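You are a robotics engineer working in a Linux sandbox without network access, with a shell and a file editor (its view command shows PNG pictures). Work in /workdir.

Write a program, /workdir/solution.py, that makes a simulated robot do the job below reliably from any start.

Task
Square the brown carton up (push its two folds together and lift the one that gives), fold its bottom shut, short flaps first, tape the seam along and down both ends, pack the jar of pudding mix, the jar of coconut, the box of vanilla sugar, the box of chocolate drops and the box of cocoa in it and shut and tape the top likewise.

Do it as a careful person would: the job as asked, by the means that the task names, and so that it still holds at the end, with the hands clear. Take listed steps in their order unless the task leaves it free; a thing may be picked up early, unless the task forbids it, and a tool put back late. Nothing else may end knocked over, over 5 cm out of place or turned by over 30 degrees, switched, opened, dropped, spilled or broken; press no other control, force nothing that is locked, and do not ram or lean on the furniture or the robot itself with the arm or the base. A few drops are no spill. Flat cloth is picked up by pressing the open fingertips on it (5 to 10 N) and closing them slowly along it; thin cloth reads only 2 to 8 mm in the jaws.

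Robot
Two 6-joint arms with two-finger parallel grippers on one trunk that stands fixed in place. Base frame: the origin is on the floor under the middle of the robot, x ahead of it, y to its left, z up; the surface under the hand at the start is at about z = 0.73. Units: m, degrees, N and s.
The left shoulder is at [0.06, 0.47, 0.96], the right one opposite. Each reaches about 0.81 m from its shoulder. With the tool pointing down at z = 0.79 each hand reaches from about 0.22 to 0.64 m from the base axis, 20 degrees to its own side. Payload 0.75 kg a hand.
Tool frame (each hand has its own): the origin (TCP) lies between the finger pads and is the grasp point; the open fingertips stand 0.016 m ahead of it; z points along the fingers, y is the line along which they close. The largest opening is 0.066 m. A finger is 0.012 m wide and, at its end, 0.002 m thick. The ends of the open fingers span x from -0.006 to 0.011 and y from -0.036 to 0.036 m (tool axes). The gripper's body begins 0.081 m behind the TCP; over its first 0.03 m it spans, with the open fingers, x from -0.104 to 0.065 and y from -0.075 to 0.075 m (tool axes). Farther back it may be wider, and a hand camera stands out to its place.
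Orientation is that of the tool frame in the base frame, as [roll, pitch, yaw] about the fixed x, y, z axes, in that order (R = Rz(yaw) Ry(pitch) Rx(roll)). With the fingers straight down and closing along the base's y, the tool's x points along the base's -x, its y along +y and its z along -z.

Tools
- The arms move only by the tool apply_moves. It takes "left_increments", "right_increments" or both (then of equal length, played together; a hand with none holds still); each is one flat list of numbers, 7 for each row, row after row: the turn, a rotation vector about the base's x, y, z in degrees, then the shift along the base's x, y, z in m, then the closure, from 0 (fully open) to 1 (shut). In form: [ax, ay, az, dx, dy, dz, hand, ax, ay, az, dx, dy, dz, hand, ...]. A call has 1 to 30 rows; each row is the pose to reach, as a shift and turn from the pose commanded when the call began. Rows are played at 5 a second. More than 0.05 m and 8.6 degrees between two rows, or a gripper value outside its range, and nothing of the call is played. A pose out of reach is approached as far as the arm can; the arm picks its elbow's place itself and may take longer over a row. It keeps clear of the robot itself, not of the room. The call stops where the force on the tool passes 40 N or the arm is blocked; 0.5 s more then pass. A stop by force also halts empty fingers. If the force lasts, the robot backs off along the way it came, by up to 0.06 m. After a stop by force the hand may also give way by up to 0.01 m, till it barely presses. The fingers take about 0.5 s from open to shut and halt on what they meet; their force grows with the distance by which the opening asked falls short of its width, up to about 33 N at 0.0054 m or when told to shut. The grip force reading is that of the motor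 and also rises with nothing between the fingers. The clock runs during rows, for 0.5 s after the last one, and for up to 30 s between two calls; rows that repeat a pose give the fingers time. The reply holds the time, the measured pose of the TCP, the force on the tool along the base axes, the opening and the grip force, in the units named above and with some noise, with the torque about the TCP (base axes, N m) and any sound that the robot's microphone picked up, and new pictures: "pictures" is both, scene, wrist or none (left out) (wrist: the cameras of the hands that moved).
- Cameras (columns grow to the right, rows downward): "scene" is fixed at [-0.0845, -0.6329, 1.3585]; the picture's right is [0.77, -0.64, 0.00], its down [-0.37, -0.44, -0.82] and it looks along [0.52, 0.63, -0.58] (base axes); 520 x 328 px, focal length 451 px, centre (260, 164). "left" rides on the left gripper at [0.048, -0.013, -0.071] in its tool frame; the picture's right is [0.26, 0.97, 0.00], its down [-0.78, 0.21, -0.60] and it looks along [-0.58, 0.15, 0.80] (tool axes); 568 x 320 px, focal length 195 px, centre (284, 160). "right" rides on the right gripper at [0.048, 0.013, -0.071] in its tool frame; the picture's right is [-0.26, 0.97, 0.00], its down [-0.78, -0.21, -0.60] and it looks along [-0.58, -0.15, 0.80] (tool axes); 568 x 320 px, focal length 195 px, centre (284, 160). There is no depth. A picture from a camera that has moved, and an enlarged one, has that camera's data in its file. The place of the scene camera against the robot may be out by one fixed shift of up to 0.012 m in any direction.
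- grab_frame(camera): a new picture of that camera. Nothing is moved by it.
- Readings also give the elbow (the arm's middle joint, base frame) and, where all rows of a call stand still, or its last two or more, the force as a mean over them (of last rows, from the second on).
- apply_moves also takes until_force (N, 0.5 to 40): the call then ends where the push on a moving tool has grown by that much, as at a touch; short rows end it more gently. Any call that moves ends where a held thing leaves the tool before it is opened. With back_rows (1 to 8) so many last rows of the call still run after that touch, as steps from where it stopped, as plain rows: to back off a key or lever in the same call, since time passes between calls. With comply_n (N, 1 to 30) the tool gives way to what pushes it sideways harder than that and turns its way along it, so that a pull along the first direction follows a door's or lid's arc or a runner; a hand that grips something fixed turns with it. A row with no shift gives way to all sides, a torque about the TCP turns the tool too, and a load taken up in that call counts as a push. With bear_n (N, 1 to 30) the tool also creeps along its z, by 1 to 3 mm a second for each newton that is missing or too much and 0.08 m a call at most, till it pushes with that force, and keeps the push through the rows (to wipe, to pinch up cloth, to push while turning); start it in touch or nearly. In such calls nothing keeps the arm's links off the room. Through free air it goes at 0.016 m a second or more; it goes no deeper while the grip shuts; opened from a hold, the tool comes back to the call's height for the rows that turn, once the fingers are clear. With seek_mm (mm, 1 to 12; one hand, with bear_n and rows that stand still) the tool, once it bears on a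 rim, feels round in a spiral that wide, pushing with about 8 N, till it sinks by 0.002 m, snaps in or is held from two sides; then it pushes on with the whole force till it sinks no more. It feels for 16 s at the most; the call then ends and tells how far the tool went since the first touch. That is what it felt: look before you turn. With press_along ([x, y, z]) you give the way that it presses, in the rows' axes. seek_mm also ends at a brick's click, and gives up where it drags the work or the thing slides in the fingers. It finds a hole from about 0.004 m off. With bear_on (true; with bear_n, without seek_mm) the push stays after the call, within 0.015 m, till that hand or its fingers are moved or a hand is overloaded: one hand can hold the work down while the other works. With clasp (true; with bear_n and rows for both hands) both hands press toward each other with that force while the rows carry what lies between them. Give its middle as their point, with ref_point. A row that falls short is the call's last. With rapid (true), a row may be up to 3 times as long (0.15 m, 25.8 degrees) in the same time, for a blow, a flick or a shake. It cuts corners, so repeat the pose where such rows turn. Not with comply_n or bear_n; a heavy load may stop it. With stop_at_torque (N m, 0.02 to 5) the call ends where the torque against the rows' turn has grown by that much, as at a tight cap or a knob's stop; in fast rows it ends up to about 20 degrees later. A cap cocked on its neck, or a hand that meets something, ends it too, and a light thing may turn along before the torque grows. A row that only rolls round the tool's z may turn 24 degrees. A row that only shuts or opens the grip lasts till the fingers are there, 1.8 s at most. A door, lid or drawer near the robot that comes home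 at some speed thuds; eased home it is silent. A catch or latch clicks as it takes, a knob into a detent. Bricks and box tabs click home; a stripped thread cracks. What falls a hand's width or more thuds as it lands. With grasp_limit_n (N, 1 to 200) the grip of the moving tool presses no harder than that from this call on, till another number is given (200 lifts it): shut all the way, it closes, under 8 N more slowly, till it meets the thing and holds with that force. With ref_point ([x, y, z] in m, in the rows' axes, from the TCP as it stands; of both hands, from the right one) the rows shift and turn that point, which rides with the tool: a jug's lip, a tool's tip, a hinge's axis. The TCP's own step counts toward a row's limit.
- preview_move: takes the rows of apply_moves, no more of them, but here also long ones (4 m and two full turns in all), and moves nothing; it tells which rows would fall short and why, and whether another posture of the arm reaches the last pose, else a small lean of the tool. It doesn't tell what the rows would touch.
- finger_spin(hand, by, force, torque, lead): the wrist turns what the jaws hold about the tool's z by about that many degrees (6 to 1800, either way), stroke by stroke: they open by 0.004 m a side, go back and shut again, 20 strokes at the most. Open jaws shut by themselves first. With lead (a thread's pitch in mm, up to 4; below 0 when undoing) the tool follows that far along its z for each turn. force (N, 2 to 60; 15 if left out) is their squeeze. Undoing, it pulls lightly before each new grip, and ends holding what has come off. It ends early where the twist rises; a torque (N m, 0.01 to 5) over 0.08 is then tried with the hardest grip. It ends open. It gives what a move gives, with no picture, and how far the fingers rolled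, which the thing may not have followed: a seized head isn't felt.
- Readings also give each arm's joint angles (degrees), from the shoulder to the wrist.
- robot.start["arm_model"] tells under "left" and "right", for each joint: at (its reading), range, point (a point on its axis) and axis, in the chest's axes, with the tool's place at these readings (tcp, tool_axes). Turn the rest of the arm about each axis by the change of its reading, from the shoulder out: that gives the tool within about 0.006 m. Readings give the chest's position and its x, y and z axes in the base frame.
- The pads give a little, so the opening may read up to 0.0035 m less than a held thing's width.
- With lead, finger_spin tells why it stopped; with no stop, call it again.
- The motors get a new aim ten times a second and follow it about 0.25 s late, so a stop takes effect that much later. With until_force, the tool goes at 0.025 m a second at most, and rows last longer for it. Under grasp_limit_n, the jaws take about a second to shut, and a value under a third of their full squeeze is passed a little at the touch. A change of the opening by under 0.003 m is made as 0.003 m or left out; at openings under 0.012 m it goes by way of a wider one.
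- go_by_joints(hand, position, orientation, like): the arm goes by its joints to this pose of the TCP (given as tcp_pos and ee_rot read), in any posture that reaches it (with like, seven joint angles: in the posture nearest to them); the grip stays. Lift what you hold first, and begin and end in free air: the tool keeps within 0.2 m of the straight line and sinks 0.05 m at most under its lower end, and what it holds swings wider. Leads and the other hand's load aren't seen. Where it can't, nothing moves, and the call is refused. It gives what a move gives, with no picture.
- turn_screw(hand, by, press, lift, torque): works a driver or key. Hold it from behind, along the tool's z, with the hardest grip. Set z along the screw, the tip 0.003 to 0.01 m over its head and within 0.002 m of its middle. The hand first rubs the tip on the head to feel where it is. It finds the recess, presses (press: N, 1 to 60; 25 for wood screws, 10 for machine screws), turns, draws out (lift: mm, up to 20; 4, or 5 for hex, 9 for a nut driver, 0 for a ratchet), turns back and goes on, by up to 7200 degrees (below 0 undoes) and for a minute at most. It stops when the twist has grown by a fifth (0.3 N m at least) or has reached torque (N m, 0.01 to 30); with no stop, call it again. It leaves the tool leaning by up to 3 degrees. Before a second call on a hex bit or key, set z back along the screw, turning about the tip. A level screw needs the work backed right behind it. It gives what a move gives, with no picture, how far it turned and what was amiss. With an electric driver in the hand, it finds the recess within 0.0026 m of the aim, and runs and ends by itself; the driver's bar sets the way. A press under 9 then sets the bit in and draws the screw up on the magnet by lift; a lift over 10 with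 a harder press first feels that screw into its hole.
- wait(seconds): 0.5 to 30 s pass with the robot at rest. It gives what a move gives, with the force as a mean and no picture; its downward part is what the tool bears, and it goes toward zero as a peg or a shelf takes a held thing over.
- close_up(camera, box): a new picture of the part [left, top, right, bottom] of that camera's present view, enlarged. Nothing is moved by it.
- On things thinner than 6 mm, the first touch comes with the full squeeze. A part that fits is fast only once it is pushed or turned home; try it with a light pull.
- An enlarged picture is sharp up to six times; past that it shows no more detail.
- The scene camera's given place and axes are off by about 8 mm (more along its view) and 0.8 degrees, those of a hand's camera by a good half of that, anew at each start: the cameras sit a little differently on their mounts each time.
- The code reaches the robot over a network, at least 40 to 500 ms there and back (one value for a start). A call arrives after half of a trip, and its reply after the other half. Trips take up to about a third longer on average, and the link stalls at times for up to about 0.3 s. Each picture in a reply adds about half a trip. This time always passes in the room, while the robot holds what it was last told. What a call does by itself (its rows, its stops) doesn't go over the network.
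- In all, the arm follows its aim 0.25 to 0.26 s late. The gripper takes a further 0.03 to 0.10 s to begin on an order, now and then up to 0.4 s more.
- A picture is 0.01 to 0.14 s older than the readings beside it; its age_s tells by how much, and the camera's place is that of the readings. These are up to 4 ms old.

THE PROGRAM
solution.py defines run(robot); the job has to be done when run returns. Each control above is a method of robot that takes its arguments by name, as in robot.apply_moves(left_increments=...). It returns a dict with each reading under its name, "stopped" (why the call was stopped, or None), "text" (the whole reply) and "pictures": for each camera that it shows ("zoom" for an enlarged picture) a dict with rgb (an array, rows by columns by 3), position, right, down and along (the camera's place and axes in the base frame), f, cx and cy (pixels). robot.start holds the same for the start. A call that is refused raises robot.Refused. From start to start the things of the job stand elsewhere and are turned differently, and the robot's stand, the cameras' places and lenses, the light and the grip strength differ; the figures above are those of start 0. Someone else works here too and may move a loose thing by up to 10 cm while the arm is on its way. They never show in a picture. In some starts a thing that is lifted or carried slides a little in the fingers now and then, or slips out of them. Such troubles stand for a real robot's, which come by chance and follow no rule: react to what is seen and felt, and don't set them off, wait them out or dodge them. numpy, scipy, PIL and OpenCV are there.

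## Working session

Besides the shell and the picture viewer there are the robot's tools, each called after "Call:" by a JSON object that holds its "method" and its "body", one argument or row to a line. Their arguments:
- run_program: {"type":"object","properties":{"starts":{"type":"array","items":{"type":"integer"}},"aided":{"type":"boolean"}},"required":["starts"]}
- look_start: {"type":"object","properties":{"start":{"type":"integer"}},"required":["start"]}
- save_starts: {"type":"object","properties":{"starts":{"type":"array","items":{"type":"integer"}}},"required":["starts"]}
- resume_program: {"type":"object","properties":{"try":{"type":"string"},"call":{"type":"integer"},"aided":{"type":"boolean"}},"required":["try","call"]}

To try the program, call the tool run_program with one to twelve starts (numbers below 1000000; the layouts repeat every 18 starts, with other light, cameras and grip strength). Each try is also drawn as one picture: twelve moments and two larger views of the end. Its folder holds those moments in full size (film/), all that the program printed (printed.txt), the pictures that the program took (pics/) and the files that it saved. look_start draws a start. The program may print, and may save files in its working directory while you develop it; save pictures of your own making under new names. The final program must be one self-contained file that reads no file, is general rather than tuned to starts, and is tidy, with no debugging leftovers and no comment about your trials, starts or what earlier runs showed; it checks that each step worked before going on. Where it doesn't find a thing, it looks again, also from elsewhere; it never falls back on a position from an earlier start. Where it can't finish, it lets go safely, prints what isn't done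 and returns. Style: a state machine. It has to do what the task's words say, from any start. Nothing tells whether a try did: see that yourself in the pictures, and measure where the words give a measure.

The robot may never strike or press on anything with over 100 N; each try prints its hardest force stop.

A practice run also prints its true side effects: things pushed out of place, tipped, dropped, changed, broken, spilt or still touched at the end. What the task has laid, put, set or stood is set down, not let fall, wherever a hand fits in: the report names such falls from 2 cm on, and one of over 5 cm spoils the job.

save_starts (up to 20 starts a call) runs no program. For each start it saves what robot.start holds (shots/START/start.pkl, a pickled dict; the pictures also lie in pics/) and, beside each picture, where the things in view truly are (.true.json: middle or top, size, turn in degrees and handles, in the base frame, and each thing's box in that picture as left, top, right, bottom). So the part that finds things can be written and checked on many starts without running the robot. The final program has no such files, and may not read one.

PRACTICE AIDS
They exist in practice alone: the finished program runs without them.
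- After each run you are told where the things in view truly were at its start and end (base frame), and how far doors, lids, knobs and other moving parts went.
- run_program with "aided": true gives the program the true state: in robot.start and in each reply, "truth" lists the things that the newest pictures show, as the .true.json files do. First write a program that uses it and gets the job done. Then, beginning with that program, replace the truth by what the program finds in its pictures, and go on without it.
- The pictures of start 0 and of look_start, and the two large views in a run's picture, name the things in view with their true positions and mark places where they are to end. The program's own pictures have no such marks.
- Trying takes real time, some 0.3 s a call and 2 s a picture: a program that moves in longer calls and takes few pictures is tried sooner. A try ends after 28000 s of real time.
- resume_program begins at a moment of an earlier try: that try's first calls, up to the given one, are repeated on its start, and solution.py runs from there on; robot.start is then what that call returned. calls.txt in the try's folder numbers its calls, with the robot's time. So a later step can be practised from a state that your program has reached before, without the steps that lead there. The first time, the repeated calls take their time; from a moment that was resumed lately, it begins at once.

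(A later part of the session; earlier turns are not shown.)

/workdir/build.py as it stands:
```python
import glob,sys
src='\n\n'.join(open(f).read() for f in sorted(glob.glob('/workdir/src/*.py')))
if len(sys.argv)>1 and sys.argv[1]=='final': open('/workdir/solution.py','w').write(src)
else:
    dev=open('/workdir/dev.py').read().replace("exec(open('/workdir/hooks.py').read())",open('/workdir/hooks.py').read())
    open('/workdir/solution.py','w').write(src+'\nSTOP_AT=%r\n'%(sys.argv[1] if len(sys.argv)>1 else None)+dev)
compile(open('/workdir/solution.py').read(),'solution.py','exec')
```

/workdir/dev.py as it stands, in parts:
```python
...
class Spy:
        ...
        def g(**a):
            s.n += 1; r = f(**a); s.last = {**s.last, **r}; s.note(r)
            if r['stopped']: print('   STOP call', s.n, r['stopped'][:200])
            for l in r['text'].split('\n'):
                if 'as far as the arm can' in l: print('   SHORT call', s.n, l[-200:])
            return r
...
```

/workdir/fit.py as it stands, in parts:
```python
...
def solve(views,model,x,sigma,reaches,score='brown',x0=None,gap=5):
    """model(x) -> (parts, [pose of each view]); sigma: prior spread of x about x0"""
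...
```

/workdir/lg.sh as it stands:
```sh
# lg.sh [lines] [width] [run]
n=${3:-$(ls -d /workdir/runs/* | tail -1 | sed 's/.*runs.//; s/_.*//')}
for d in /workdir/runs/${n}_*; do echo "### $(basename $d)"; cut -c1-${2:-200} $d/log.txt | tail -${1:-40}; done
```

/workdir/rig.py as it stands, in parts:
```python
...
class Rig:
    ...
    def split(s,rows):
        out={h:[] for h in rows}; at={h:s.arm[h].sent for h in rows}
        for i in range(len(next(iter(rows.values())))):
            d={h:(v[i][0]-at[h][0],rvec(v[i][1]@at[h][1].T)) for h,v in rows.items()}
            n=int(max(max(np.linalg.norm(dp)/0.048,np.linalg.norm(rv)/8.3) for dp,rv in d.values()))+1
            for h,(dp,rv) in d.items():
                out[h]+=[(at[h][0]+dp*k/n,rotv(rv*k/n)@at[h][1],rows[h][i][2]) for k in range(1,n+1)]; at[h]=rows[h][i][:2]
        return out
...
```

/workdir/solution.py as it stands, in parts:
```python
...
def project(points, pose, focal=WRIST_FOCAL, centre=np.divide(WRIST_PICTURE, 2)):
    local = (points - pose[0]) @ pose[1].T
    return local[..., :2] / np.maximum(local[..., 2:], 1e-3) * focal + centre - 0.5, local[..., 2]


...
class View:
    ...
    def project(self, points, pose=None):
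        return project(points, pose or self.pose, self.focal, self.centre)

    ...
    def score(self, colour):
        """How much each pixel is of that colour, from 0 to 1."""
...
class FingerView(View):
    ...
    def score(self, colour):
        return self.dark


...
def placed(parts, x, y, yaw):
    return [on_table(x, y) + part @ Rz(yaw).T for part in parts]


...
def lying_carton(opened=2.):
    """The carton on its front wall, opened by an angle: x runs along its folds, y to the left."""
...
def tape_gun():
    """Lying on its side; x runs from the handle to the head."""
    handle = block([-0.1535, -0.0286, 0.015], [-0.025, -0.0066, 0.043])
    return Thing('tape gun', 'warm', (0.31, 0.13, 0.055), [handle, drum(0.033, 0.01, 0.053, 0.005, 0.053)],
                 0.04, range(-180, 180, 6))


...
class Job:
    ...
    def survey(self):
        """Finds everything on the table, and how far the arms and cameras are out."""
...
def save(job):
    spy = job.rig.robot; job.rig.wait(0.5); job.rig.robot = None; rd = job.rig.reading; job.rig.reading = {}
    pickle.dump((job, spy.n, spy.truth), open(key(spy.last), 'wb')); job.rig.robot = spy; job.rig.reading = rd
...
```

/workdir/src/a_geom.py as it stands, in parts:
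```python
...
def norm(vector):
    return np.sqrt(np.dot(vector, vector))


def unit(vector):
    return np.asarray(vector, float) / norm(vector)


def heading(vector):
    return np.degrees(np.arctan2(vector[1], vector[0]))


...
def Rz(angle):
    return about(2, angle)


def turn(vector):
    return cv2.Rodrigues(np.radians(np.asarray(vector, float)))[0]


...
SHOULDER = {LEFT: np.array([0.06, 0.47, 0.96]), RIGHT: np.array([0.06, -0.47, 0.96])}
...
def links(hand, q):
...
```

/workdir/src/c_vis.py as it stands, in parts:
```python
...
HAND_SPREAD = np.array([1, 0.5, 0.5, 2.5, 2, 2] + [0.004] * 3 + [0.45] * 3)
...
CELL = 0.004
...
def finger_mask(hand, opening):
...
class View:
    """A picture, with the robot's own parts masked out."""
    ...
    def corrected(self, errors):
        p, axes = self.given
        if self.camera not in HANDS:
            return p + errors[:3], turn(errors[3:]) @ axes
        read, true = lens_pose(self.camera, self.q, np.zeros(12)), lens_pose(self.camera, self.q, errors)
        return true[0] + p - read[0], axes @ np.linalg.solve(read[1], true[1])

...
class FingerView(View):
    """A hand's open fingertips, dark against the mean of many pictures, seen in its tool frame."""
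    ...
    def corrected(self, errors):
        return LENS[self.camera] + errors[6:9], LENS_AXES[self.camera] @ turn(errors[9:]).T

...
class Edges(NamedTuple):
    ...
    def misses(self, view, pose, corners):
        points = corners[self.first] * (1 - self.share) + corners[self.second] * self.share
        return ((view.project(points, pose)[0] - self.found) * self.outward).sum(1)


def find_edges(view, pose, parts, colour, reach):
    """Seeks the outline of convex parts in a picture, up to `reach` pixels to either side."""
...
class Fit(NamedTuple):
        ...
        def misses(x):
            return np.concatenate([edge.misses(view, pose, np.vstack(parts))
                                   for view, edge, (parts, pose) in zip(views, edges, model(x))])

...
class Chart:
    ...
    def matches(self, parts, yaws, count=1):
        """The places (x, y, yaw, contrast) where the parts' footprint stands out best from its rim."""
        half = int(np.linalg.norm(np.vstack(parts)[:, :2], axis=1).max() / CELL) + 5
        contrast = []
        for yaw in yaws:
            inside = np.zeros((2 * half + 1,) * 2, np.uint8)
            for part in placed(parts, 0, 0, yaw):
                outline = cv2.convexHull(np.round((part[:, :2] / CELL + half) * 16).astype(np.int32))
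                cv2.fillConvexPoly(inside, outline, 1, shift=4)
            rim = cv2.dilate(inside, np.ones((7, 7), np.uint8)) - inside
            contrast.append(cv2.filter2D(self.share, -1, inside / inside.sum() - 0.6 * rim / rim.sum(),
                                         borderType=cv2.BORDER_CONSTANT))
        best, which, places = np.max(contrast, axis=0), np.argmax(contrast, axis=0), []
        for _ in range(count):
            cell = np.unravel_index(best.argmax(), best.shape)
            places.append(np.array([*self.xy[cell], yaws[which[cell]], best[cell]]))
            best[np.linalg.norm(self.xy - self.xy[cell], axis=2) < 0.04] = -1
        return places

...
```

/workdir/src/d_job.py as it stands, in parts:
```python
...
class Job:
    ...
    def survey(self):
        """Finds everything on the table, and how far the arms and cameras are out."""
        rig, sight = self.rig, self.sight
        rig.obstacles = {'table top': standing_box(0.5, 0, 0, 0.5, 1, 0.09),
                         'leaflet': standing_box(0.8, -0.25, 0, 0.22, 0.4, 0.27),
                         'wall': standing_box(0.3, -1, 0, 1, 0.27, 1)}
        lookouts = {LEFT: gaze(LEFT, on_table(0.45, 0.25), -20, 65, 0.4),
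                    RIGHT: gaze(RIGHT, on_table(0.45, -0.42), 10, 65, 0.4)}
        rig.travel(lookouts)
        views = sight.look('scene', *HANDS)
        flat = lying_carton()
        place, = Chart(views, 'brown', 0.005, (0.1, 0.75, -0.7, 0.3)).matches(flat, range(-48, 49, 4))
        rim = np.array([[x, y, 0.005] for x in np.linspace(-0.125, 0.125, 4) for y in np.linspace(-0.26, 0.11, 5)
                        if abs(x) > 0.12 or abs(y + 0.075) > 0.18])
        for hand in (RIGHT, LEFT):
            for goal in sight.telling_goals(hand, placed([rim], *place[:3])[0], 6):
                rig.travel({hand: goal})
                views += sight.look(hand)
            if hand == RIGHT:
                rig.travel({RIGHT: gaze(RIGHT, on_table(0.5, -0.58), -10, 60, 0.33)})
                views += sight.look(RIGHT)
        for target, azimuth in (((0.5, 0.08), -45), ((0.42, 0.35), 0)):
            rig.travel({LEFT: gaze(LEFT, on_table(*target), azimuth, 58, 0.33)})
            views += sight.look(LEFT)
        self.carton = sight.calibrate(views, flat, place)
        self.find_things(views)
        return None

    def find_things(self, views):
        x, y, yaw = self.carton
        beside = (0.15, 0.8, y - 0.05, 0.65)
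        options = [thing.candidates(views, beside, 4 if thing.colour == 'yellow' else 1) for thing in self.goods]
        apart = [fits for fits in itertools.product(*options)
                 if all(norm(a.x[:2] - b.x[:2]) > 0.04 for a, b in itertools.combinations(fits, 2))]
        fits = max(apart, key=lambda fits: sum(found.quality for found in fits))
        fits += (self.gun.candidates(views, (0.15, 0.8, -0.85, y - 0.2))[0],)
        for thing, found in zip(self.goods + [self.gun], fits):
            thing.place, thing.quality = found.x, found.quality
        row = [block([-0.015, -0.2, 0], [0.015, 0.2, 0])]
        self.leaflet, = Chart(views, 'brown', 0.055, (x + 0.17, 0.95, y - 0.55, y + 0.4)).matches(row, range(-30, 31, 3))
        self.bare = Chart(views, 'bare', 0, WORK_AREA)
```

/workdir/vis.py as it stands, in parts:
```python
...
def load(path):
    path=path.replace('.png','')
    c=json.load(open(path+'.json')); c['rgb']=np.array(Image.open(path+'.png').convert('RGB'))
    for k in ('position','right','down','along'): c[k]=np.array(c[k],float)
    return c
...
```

Call:
{"method": "run_program", "body": {
  "starts": [7],
  "aided": true
}}

```text
start 7: the program ran to its end; ended at 74 s after 37 calls; force stops 0; side effects: none; picture: runs/067_start7/film.png
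truly, at the start (base frame, m): jar of pudding mix middle [0.548, 0.126, 0.763], turned -38.0 degrees; brown carton inside top [0.38, -0.284, 0.808], turned -117.0 degrees; jar of coconut middle [0.451, 0.047, 0.763], turned 145.0 degrees; box of vanilla sugar middle [0.618, -0.118, 0.748], turned 135.0 degrees; box of chocolate drops middle [0.367, 0.157, 0.749], turned -112.0 degrees; box of cocoa middle [0.375, -0.092, 0.761], turned -116.0 degrees; brown carton back wall middle [0.353, -0.438, 0.741], turned to 178.0 degrees (shut 90.0, open 0.0); brown carton back top flap middle [0.432, -0.478, 0.741], turned to 0.0 degrees (shut 90.0, open 0.0); brown carton back bottom flap middle [0.273, -0.398, 0.741], turned to 0.0 degrees (shut 90.0, open 0.0); brown carton front top flap middle [0.499, -0.344, 0.732], turned to 0.0 degrees (shut 90.0, open 0.0); brown carton left wall middle [0.435, -0.273, 0.738], turned to 2.0 degrees (shut 90.0, open 0.0); brown carton left top flap middle [0.511, -0.311, 0.738], turned to 0.0 degrees (shut 90.0, open 0.0); brown carton front bottom flap middle [0.34, -0.264, 0.732], turned to 0.0 degrees (shut 90.0, open 0.0); brown carton left bottom flap middle [0.359, -0.235, 0.738], turned to 0.0 degrees (shut 90.0, open 0.0); red tape gun middle [0.558, -0.69, 0.759], turned 13.0 degrees
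truly, at the end (base frame, m): jar of pudding mix middle [0.548, 0.126, 0.763], turned -38.0 degrees; brown carton inside top [0.38, -0.284, 0.808], turned -117.0 degrees; jar of coconut middle [0.451, 0.047, 0.763], turned 145.0 degrees; box of vanilla sugar middle [0.618, -0.118, 0.748], turned 135.0 degrees; box of chocolate drops middle [0.367, 0.157, 0.749], turned -112.0 degrees; box of cocoa middle [0.375, -0.092, 0.761], turned -116.0 degrees; brown carton back top flap middle [0.432, -0.478, 0.741], turned to 0.0 degrees (shut 90.0, open 0.0); brown carton back wall middle [0.353, -0.438, 0.741], turned to 178.0 degrees (shut 90.0, open 0.0); red tape gun middle [0.558, -0.69, 0.759], turned 13.0 degrees; brown carton back bottom flap middle [0.273, -0.398, 0.741], turned to 0.0 degrees (shut 90.0, open 0.0); brown carton front top flap middle [0.499, -0.344, 0.732], turned to 0.0 degrees (shut 90.0, open 0.0); brown carton left top flap middle [0.511, -0.311, 0.738], turned to 0.0 degrees (shut 90.0, open 0.0); brown carton left wall middle [0.435, -0.273, 0.738], turned to 2.0 degrees (shut 90.0, open 0.0); brown carton front bottom flap middle [0.34, -0.264, 0.732], turned to 0.0 degrees (shut 90.0, open 0.0); brown carton left bottom flap middle [0.359, -0.235, 0.738], turned to 0.0 degrees (shut 90.0, open 0.0)
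truly, parts that move: brown carton back wall turns from 90 (shut) to 0 (open) degrees: 178 at the start, 178 to 178 on the way, 178 at the end; brown carton back top flap turns from 90 (shut) to 0 (open) degrees: 0 at the start, 0 to 0 on the way, 0 at the end; brown carton back bottom flap turns from 90 (shut) to 0 (open) degrees: 0 at the start, 0 to 0 on the way, 0 at the end; brown carton front top flap turns from 90 (shut) to 0 (open) degrees: 0 at the start, 0 to 0 on the way, 0 at the end; brown carton left wall turns from 90 (shut) to 0 (open) degrees: 2 at the start, 2 to 2 on the way, 2 at the end; brown carton left top flap turns from 90 (shut) to 0 (open) degrees: 0 at the start, 0 to 0 on the way, 0 at the end; brown carton front bottom flap turns from 90 (shut) to 0 (open) degrees: 0 at the start, 0 to 0 on the way, 0 at the end; brown carton left bottom flap turns from 90 (shut) to 0 (open) degrees: 0 at the start, 0 to 0 on the way, 0 at the end
```

```bash
cd /workdir; sh lg.sh
```

```text
### 067_start7
== survey call 1 t 1 real 1 cpu 1
calibration quality 0.83 
  L [-0.5 -0.6  0.2  2.4 -3.2  0.5] [ 1.2  4.3 -2.7] [0.  0.3 0.1] 
  R [-2.1 -0.1 -0.3  3.3 -0.7  0.6] [ 1.1  0.1 -6. ] [-0.1  0.6  0.1] 
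  doubt [0.05 0.17 0.23 0.07 0.06 0.2 ] [0.14 0.22 0.19 0.04 0.1  0.19] from [  0.416  -0.296 -28.   ]
carton [  0.428  -0.309 -27.268] err [ 7.796 -4.43  -0.268]
   box of chocolate drops [ 0.376  0.155 68.65 ] (array([ 9., -2.]), np.float64(0.6)) 0.84
   box of vanilla sugar [  0.628  -0.124 137.057] (array([10., -6.]), np.float64(2.1)) 0.82
   first jar [ 0.46   0.046 -0.625] (array([ 9., -1.]), 0) 0.85
   box of cocoa [ 0.385 -0.095 63.775] (array([10., -3.]), np.float64(-0.2)) 0.58
   second jar [0.555 0.123 0.12 ] (array([ 7., -3.]), 0) 0.73
   tape gun [  0.632  -0.687 148.846] (array([74.,  3.]), np.float64(-44.2)) 0.59
   leaflet [  0.802  -0.259 -30.      0.344] None
== END None call 37 t 74 real 103 cpu 5
```

```bash
cd /workdir
cat > off.py <<'E'
import pickle,glob,numpy as np,cv2,solution as S
from solution import *
from PIL import Image
def draw(view,parts,pose=None,gain=1.2,colour=None):
    im=np.clip(view.rgb*gain,0,255).astype(np.uint8); im[view.blind>0]=im[view.blind>0]//2+np.uint8([0,0,60])
    if colour: im[...,1]=np.maximum(im[...,1],(view.score(colour)*200).astype(np.uint8))
    for p in parts:
        uv,d=view.project(p,pose)
        if d.min()>0.02: cv2.polylines(im,[np.round(cv2.convexHull(uv.astype(np.float32))*16).astype(np.int32)],True,(0,255,255),1,cv2.LINE_AA,4)
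    return cv2.resize(im,(568,320))
def sheet(ims,cols=3,f='view/m.png',scale=1):
    ims=list(ims); ims+=[ims[0]*0]*(-len(ims)%cols); M=np.vstack([np.hstack(ims[i:i+cols]) for i in range(0,len(ims),cols)])
    Image.fromarray(cv2.resize(M,None,fx=scale,fy=scale,interpolation=cv2.INTER_AREA)).save(f)
E
cat > t18.py <<'E'
from off import *
views,c,err,truth,log=pickle.load(open('runs/067_start7/survey.pkl','rb'))
P=placed(lying_carton(),*c)+placed(tape_gun().marks,0.565,-0.695,13)
sheet([draw(v,P) for v in views[:16]],4,scale=0.7)
E
python t18.py
```

```text
(no output)
```

View /workdir/view/m.png

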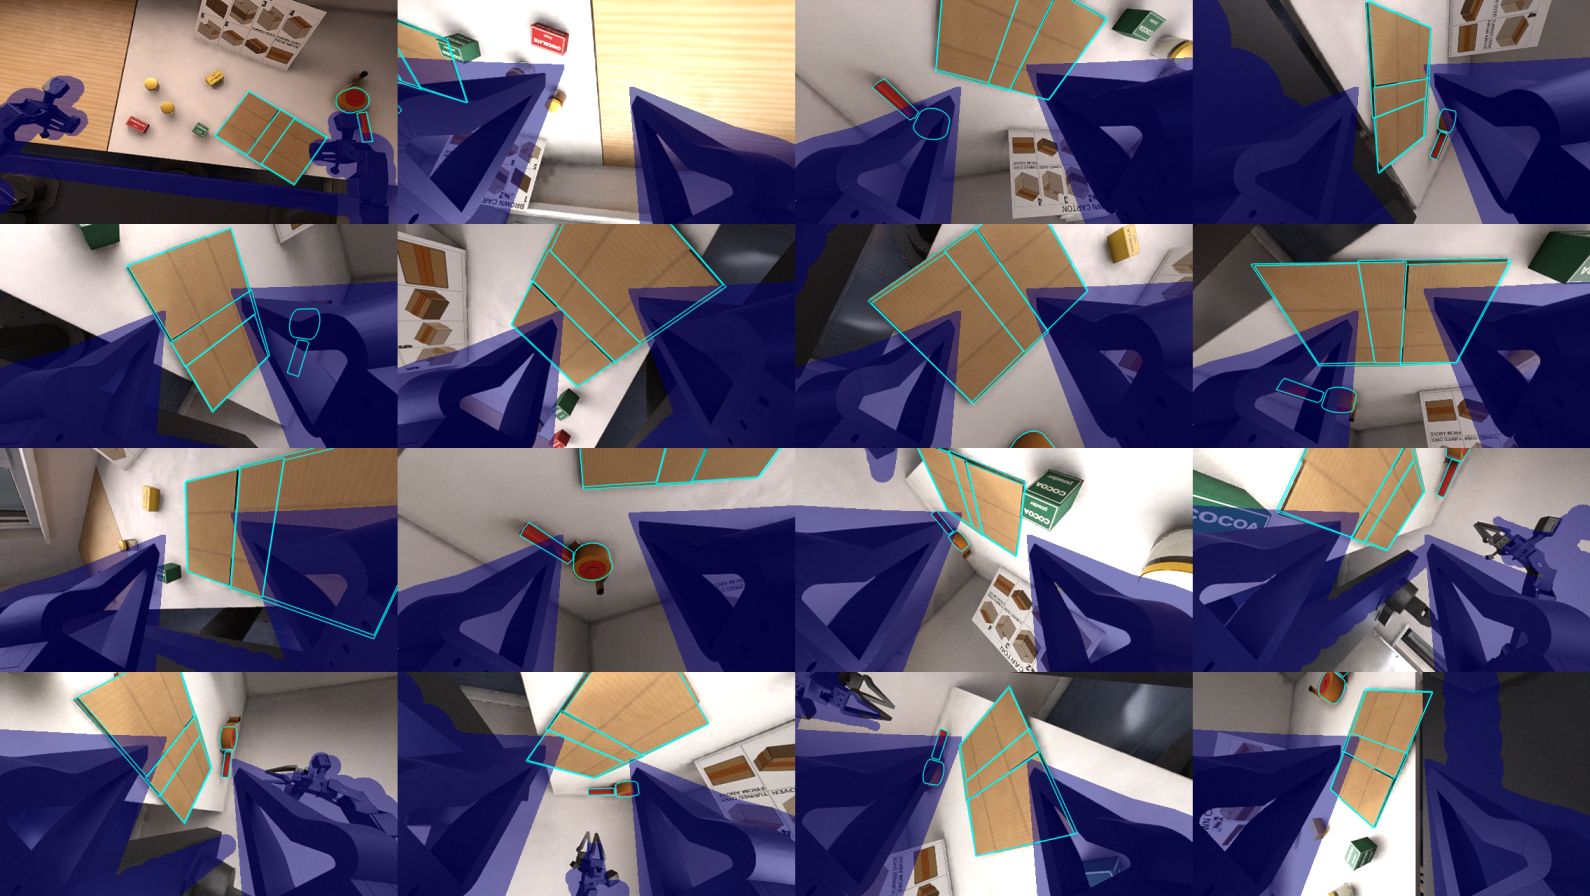

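```bash
cd /workdir
python - <<'E'
p='src/c_vis.py'; s=open(p).read()
old=s[s.index("            inside = np.zeros((2 * half + 1,) * 2, np.uint8)"):s.index("        best, which, places =")]
new='''            inside = np.zeros((len(parts), 2 * half + 1, 2 * half + 1), np.uint8)
            for mask, part in zip(inside, placed(parts, 0, 0, yaw)):
                outline = cv2.convexHull(np.round((part[:, :2] / CELL + half) * 16).astype(np.int32))
                cv2.fillConvexPoly(mask, outline, 1, shift=4)
            rim = cv2.dilate(inside.max(0), np.ones((7, 7), np.uint8)) - inside.max(0)
            kernel = np.mean([mask / mask.sum() for mask in inside], axis=0) - 0.6 * rim / rim.sum()
            contrast.append(cv2.filter2D(self.share, -1, kernel, borderType=cv2.BORDER_CONSTANT))
'''
s=s.replace(old,new); open(p,'w').write(s)
p='src/d_job.py'; s=open(p).read()
s=s.replace("range(-30, 31, 3)","range(-39, 40, 3)").replace(".matches(flat, range(-48, 49, 4))",".matches([np.vstack(flat)], range(-48, 49, 4))"); open(p,'w').write(s)
E
python build.py
cat > t19.py <<'E'
from off import *
import sys
X0=pickle.load(open('calx.pkl','rb'))
def mk(e):
    v=View.__new__(View); pic=e[4]; v.camera=e[0]; v.rgb=pic['rgb']; v.focal=pic['f']; v.centre=np.array([pic['cx'],pic['cy']]); v.given=np.array(pic['position']),np.array([pic[k] for k in('right','down','along')]); v.scores={}
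    v.q=np.delete(e[2],2); v.opening=e[3]; v.blind=finger_mask(v.camera,v.opening); v.way=e[7]; v.spacing=10
    a=links(v.camera,v.q); r=lambda p:norm((p-SHOULDER[v.camera])[:2]); mid=a.wrist+a.R[:,2]*0.09; f=(a.elbow+a.wrist)/2
    tq=lambda ax,o,pm:sum(ax@np.cross(p-o,-Z*m*9.81) for p,m in pm)
    H=[(mid,0.7)]; F=H+[(f,0.8)]; U=F+[((a.elbow+SHOULDER[v.camera])/2+0*Z,0.8)]
    v.tq=np.array([0,tq(a.axes[1],SHOULDER[v.camera],U),tq(a.axes[2],a.elbow,F),tq(a.axes[3],a.wrist,H),tq(a.axes[4],a.wrist,H),a.axes[5]@np.cross(-a.R[:,0]*0.08,-Z*1.)])
    return v
D=[]
for s in (2,5,7,8,10,13,14,16):
    C,G,log,truth=pickle.load(open(f'runs/065_start{s}/cal.pkl','rb')); P=placed(lying_carton(),C[0],C[1],heading(G[:,0]))
    for h in HANDS:
        V=[mk(e) for e in log if e[0]==h]; x=X0[s,h]; f=FingerView([v for v in V if v.opening>0.06])
        E=[find_edges(v,v.corrected(x),P,'brown',4) for v in V]; ef=find_edges(f,f.corrected(x),f.parts,'',3)
        for v in V: v.scores={}; vars(v).pop('colours'); v.rgb=None; v.blind=None
        D.append((s,h,V,E,f,ef,np.vstack(P),x,C))
pickle.dump(D,open('d19.pkl','wb'))
E
python t19.py
cat > t20.py <<'E'
from off import *
D=pickle.load(open('d19.pkl','rb')); np.set_printoptions(precision=2)
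SG=np.r_[HAND_SPREAD]
def res(d,x,g,c):
    s,h,V,E,f,ef,P,_,C=d; P=C+(P-C)@Rz(c[2]).T+[c[0],c[1],0]; out=[]
    for v,e in zip(V,E):
        y=x.copy(); y[:6]+=g[:6]*v.tq+g[6:12]*v.way+g[15:21]*np.sign(v.tq); p,A=v.corrected(y); fo=v.focal; v.focal=fo*(1+g[12]); out.append(e.misses(v,(p,A),P+Z*g[14])+g[13]); v.focal=fo
    return np.concatenate(out+[ef.misses(f,f.corrected(x),np.vstack(f.parts))*1.7])
for name,GS,free in (('plain',[1e-6]*21,0),('plain',[1e-6]*21,1),('sag',[0,.2,.2,.5,.5,2]+[0]*15,0),('way',[0]*6+[.3]*6+[0]*9,0),('lens',[0]*12+[.01,.5,.003]+[0]*6,0),('all',[0,.2,.2,.5,.5,2]+[.3]*6+[.01,.5,.003]+[0]+[.3]*5,0),('all',[0,.2,.2,.5,.5,2]+[.3]*6+[.01,.5,.003]+[0]+[.3]*5,1)):
    GS=np.maximum(GS,1e-6); CS=np.array([.03,.03,3])*(1 if free else 1e-5); sg=np.r_[np.tile(SG,16),np.tile(CS,8),GS]; y=np.r_[np.concatenate([d[7] for d in D]),np.zeros(24+21)]
    for it in range(3):
        N=np.eye(len(y)); B=-y/sg; R=[]
        for i,d in enumerate(D):
            k=np.r_[np.arange(12)+12*i,192+np.arange(3)+3*(i//2),216+np.arange(21)]; F=lambda z:res(d,z[:12],z[15:],z[12:15]); r=F(y[k]); act=np.flatnonzero(sg[k]>2e-6*30)
            J=np.array([(F(y[k]+np.diag(sg[k])[j]*0.01)-r)/0.01 for j in act]).T; w=1/(0.64+r*r)/9; N[np.ix_(k[act],k[act])]+=J.T@(J*w[:,None]); B[k[act]]-=J.T@(w*r); R.append(r)
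        y=y+np.linalg.solve(N,B)*sg
    R=np.concatenate(R); x=y[:192].reshape(16,12)*([1]*6+[1000]*3+[1]*3)
    print(name,free,'med',np.median(np.abs(R)).round(3),'g',y[216:],'\n   mean',x.mean(0),'sd',x.std(0))
    if free: print((y[192:216].reshape(8,3)*[1000,1000,1]).T)
E
time python t20.py
```

```text
plain 0 med 0.716 g [0. 0. 0. 0. 0. 0. 0. 0. 0. 0. 0. 0. 0. 0. 0. 0. 0. 0. 0. 0. 0.] 
   mean [-0.07 -0.03  0.07  0.76 -0.84 -0.32  1.02  0.6  -2.37  0.05 -0.05 -0.16] sd [0.92 0.33 0.41 2.35 1.55 1.54 3.89 2.64 3.84 0.29 0.35 0.25]
plain 1 med 0.645 g [0. 0. 0. 0. 0. 0. 0. 0. 0. 0. 0. 0. 0. 0. 0. 0. 0. 0. 0. 0. 0.] 
   mean [-0.22  0.03 -0.04  0.72 -0.84 -0.35  0.96  0.77 -2.1   0.05 -0.06 -0.1 ] sd [0.9  0.24 0.24 2.37 1.56 1.54 3.8  2.72 3.48 0.3  0.33 0.25]
[[-2.14  2.72  4.65  3.24  1.24  5.87 -3.02  3.83]
 [-2.49  3.51 -4.03 -1.2   0.21 -3.08  2.81  0.78]
 [-0.44  0.06 -0.72 -0.66 -0.07 -0.67 -0.09 -0.13]]
sag 0 med 0.703 g [ 0.    0.03  0.    0.1   0.   -1.4   0.    0.    0.    0.    0.    0.    0.    0.    0.    0.    0.    0.    0.    0.    0.  ] 
   mean [-0.06 -0.23  0.1   0.74 -0.85 -0.3   1.02  0.59 -2.33  0.04 -0.06 -0.16] sd [0.92 0.33 0.41 2.35 1.55 1.54 3.88 2.66 3.81 0.3  0.35 0.25]
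way 0 med 0.707 g [ 0.    0.    0.    0.    0.    0.   -0.    0.02 -0.01 -0.01 -0.02 -0.05  0.    0.    0.    0.    0.    0.    0.    0.    0.  ] 
   mean [-0.07 -0.05  0.1   0.76 -0.84 -0.31  1.    0.61 -2.3   0.05 -0.05 -0.16] sd [0.92 0.33 0.41 2.35 1.55 1.53 3.88 2.66 3.8  0.3  0.35 0.25]
lens 0 med 0.704 g [ 0.    0.    0.    0.    0.    0.    0.    0.    0.    0.    0.    0.   -0.01  0.17 -0.    0.    0.    0.    0.    0.    0.  ] 
   mean [-0.08  0.14  0.02  0.76 -0.87 -0.34  0.99  0.56 -1.77  0.03 -0.17 -0.17] sd [0.92 0.31 0.4  2.36 1.56 1.54 3.86 2.69 3.78 0.29 0.35 0.27]
all 0 med 0.69 g [ 0.    0.02 -0.01  0.02 -0.14 -2.36  0.    0.01 -0.01  0.   -0.01 -0.04 -0.01  0.15 -0.    0.   -0.07  0.11  0.    0.01  0.04] 
   mean [-0.07 -0.01  0.02  0.76 -0.87 -0.32  0.99  0.56 -1.77  0.03 -0.17 -0.16] sd [0.92 0.32 0.4  2.36 1.56 1.53 3.85 2.7  3.75 0.29 0.35 0.27]
all 1 med 0.621 g [ 0.   -0.   -0.05 -0.13 -0.21 -2.45  0.01 -0.01 -0.01  0.   -0.01 -0.05 -0.01  0.41 -0.    0.    0.18 -0.03 -0.01  0.    0.04] 
   mean [-0.3   0.03 -0.    0.7  -0.81 -0.41  1.04  0.75 -1.81  0.03 -0.18 -0.1 ] sd [0.92 0.23 0.25 2.37 1.57 1.51 3.78 2.74 3.46 0.3  0.32 0.25]
[[-0.49  4.26  5.81  4.05  2.25  7.18 -2.38  5.35]
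 [-2.53  3.13 -4.94 -1.75 -0.57 -3.22  2.22  0.67]
 [-0.38  0.12 -0.78 -0.64  0.01 -0.62 -0.1   0.  ]]
real	0m16.717s
user	0m23.176s
sys	0m0.068s
```

```bash
cd /workdir
cat > t20.py <<'E'
from off import *
D=pickle.load(open('d19.pkl','rb')); np.set_printoptions(precision=2)
def res(d,x,c):
    s,h,V,E,f,ef,P,_,C=d; P=C+(P-C)@Rz(c[2]).T+[c[0],c[1],0]; out=[]; Q=turn([x[15],x[16],0])
    for v,e in zip(V,E):
        y=x[:12].copy(); y[:6]+=x[20:26]*v.tq+x[26:32]*v.way; p,A=v.corrected(y); a=links(h,v.q); p=p+x[17]*unit(a.elbow-SHOULDER[h])+x[18]*unit(a.wrist-a.elbow)
        p=SHOULDER[h]+Q@(p-SHOULDER[h])+x[12:15]; A=A@Q.T; fo=v.focal; v.focal=fo*(1+x[19]); out.append(e.misses(v,(p,A),P)); v.focal=fo
    fo=f.focal; f.focal=fo*(1+x[19]); out.append(ef.misses(f,f.corrected(x[:12]),np.vstack(f.parts))*1.7); f.focal=fo
    return np.concatenate(out)
def S_(**k):
    s=np.full(20,1e-7)
    for n,(a,b,v) in dict(base=(0,3,.004),tilt=(3,5,.5),link=(5,7,.003),focal=(7,8,.015),sag=(8,14,.2),way=(14,20,.2)).items():
        if n in k: s[a:b]=v
    return np.r_[HAND_SPREAD,s]
for name in ('none','base','tilt','link','focal','sag','way','base tilt link focal sag way'):
    SG=S_(**{k:1 for k in name.split()}); n=32; sg=np.r_[np.tile(SG,16),np.tile([.03,.03,3],8)]; y=np.r_[np.concatenate([np.r_[d[7],np.zeros(20)] for d in D]),np.zeros(24)]
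    for it in range(3):
        N=np.eye(len(y)); B=-y/sg; R=[]
        for i,d in enumerate(D):
            k=np.r_[np.arange(n)+n*i,16*n+np.arange(3)+3*(i//2)]; F=lambda z:res(d,z[:n],z[n:]); r=F(y[k]); act=np.flatnonzero(sg[k]>1e-5)
            J=np.array([(F(y[k]+np.diag(sg[k])[j]*0.01)-r)/0.01 for j in act]).T; w=1/(0.64+r*r)/9; N[np.ix_(k[act],k[act])]+=J.T@(J*w[:,None]); B[k[act]]-=J.T@(w*r); R.append(r)
        y=y+np.linalg.solve(N,B)*sg
    R=np.concatenate(R); x=y[:16*n].reshape(16,n)/np.where(SG<0.1,1e-3,1); c=y[16*n:].reshape(8,3)*[1000,1000,1]
    print(name,'med',np.median(np.abs(R)).round(3),'cost',np.log(1+R*R/0.64).mean().round(4),'carton rms',np.sqrt((c**2).mean(0)),'\n   mean',x.mean(0)[12:][SG[12:]>1e-5],'sd',x.std(0)[12:][SG[12:]>1e-5])
E
time python t20.py
```

```text
none med 0.645 cost 0.8772 carton rms [3.6  2.6  0.45] 
   mean [] sd []
base med 0.616 cost 0.8471 carton rms [3.48 2.72 0.37] 
   mean [-0.    0.    0.26] sd [1.17 1.43 2.83]
tilt med 0.618 cost 0.8571 carton rms [3.67 2.89 0.42] 
   mean [0.05 0.07] sd [0.22 0.24]
link med 0.63 cost 0.8588 carton rms [3.09 2.28 0.41] 
   mean [-0.35 -0.79] sd [1.68 0.93]
focal med 0.642 cost 0.8693 carton rms [3.26 2.42 0.45] 
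   mean [-4.24] sd [4.22]
sag med 0.636 cost 0.8686 carton rms [3.68 2.61 0.43] 
   mean [ 0.    0.02 -0.02 -0.01 -0.01 -0.  ] sd [0.   0.02 0.04 0.05 0.04 0.  ]
way med 0.603 cost 0.8401 carton rms [3.56 2.85 0.41] 
   mean [ 0.01  0.02 -0.01 -0.   -0.02 -0.04] sd [0.04 0.04 0.04 0.03 0.04 0.12]
base tilt link focal sag way med 0.55 cost 0.7816 carton rms [2.83 2.43 0.33] 
   mean [ 0.    0.    0.4   0.03  0.21 -0.18 -0.68 -3.99  0.    0.01  0.    0.01 -0.01 -0.    0.03  0.   -0.01  0.   -0.01 -0.01] sd [1.17 1.2  2.47 0.23 0.18 1.06 0.79 4.71 0.   0.03 0.05 0.03 0.03 0.   0.04 0.04 0.03 0.03 0.04 0.08]
real	0m28.518s
user	0m33.058s
sys	0m0.087s
```

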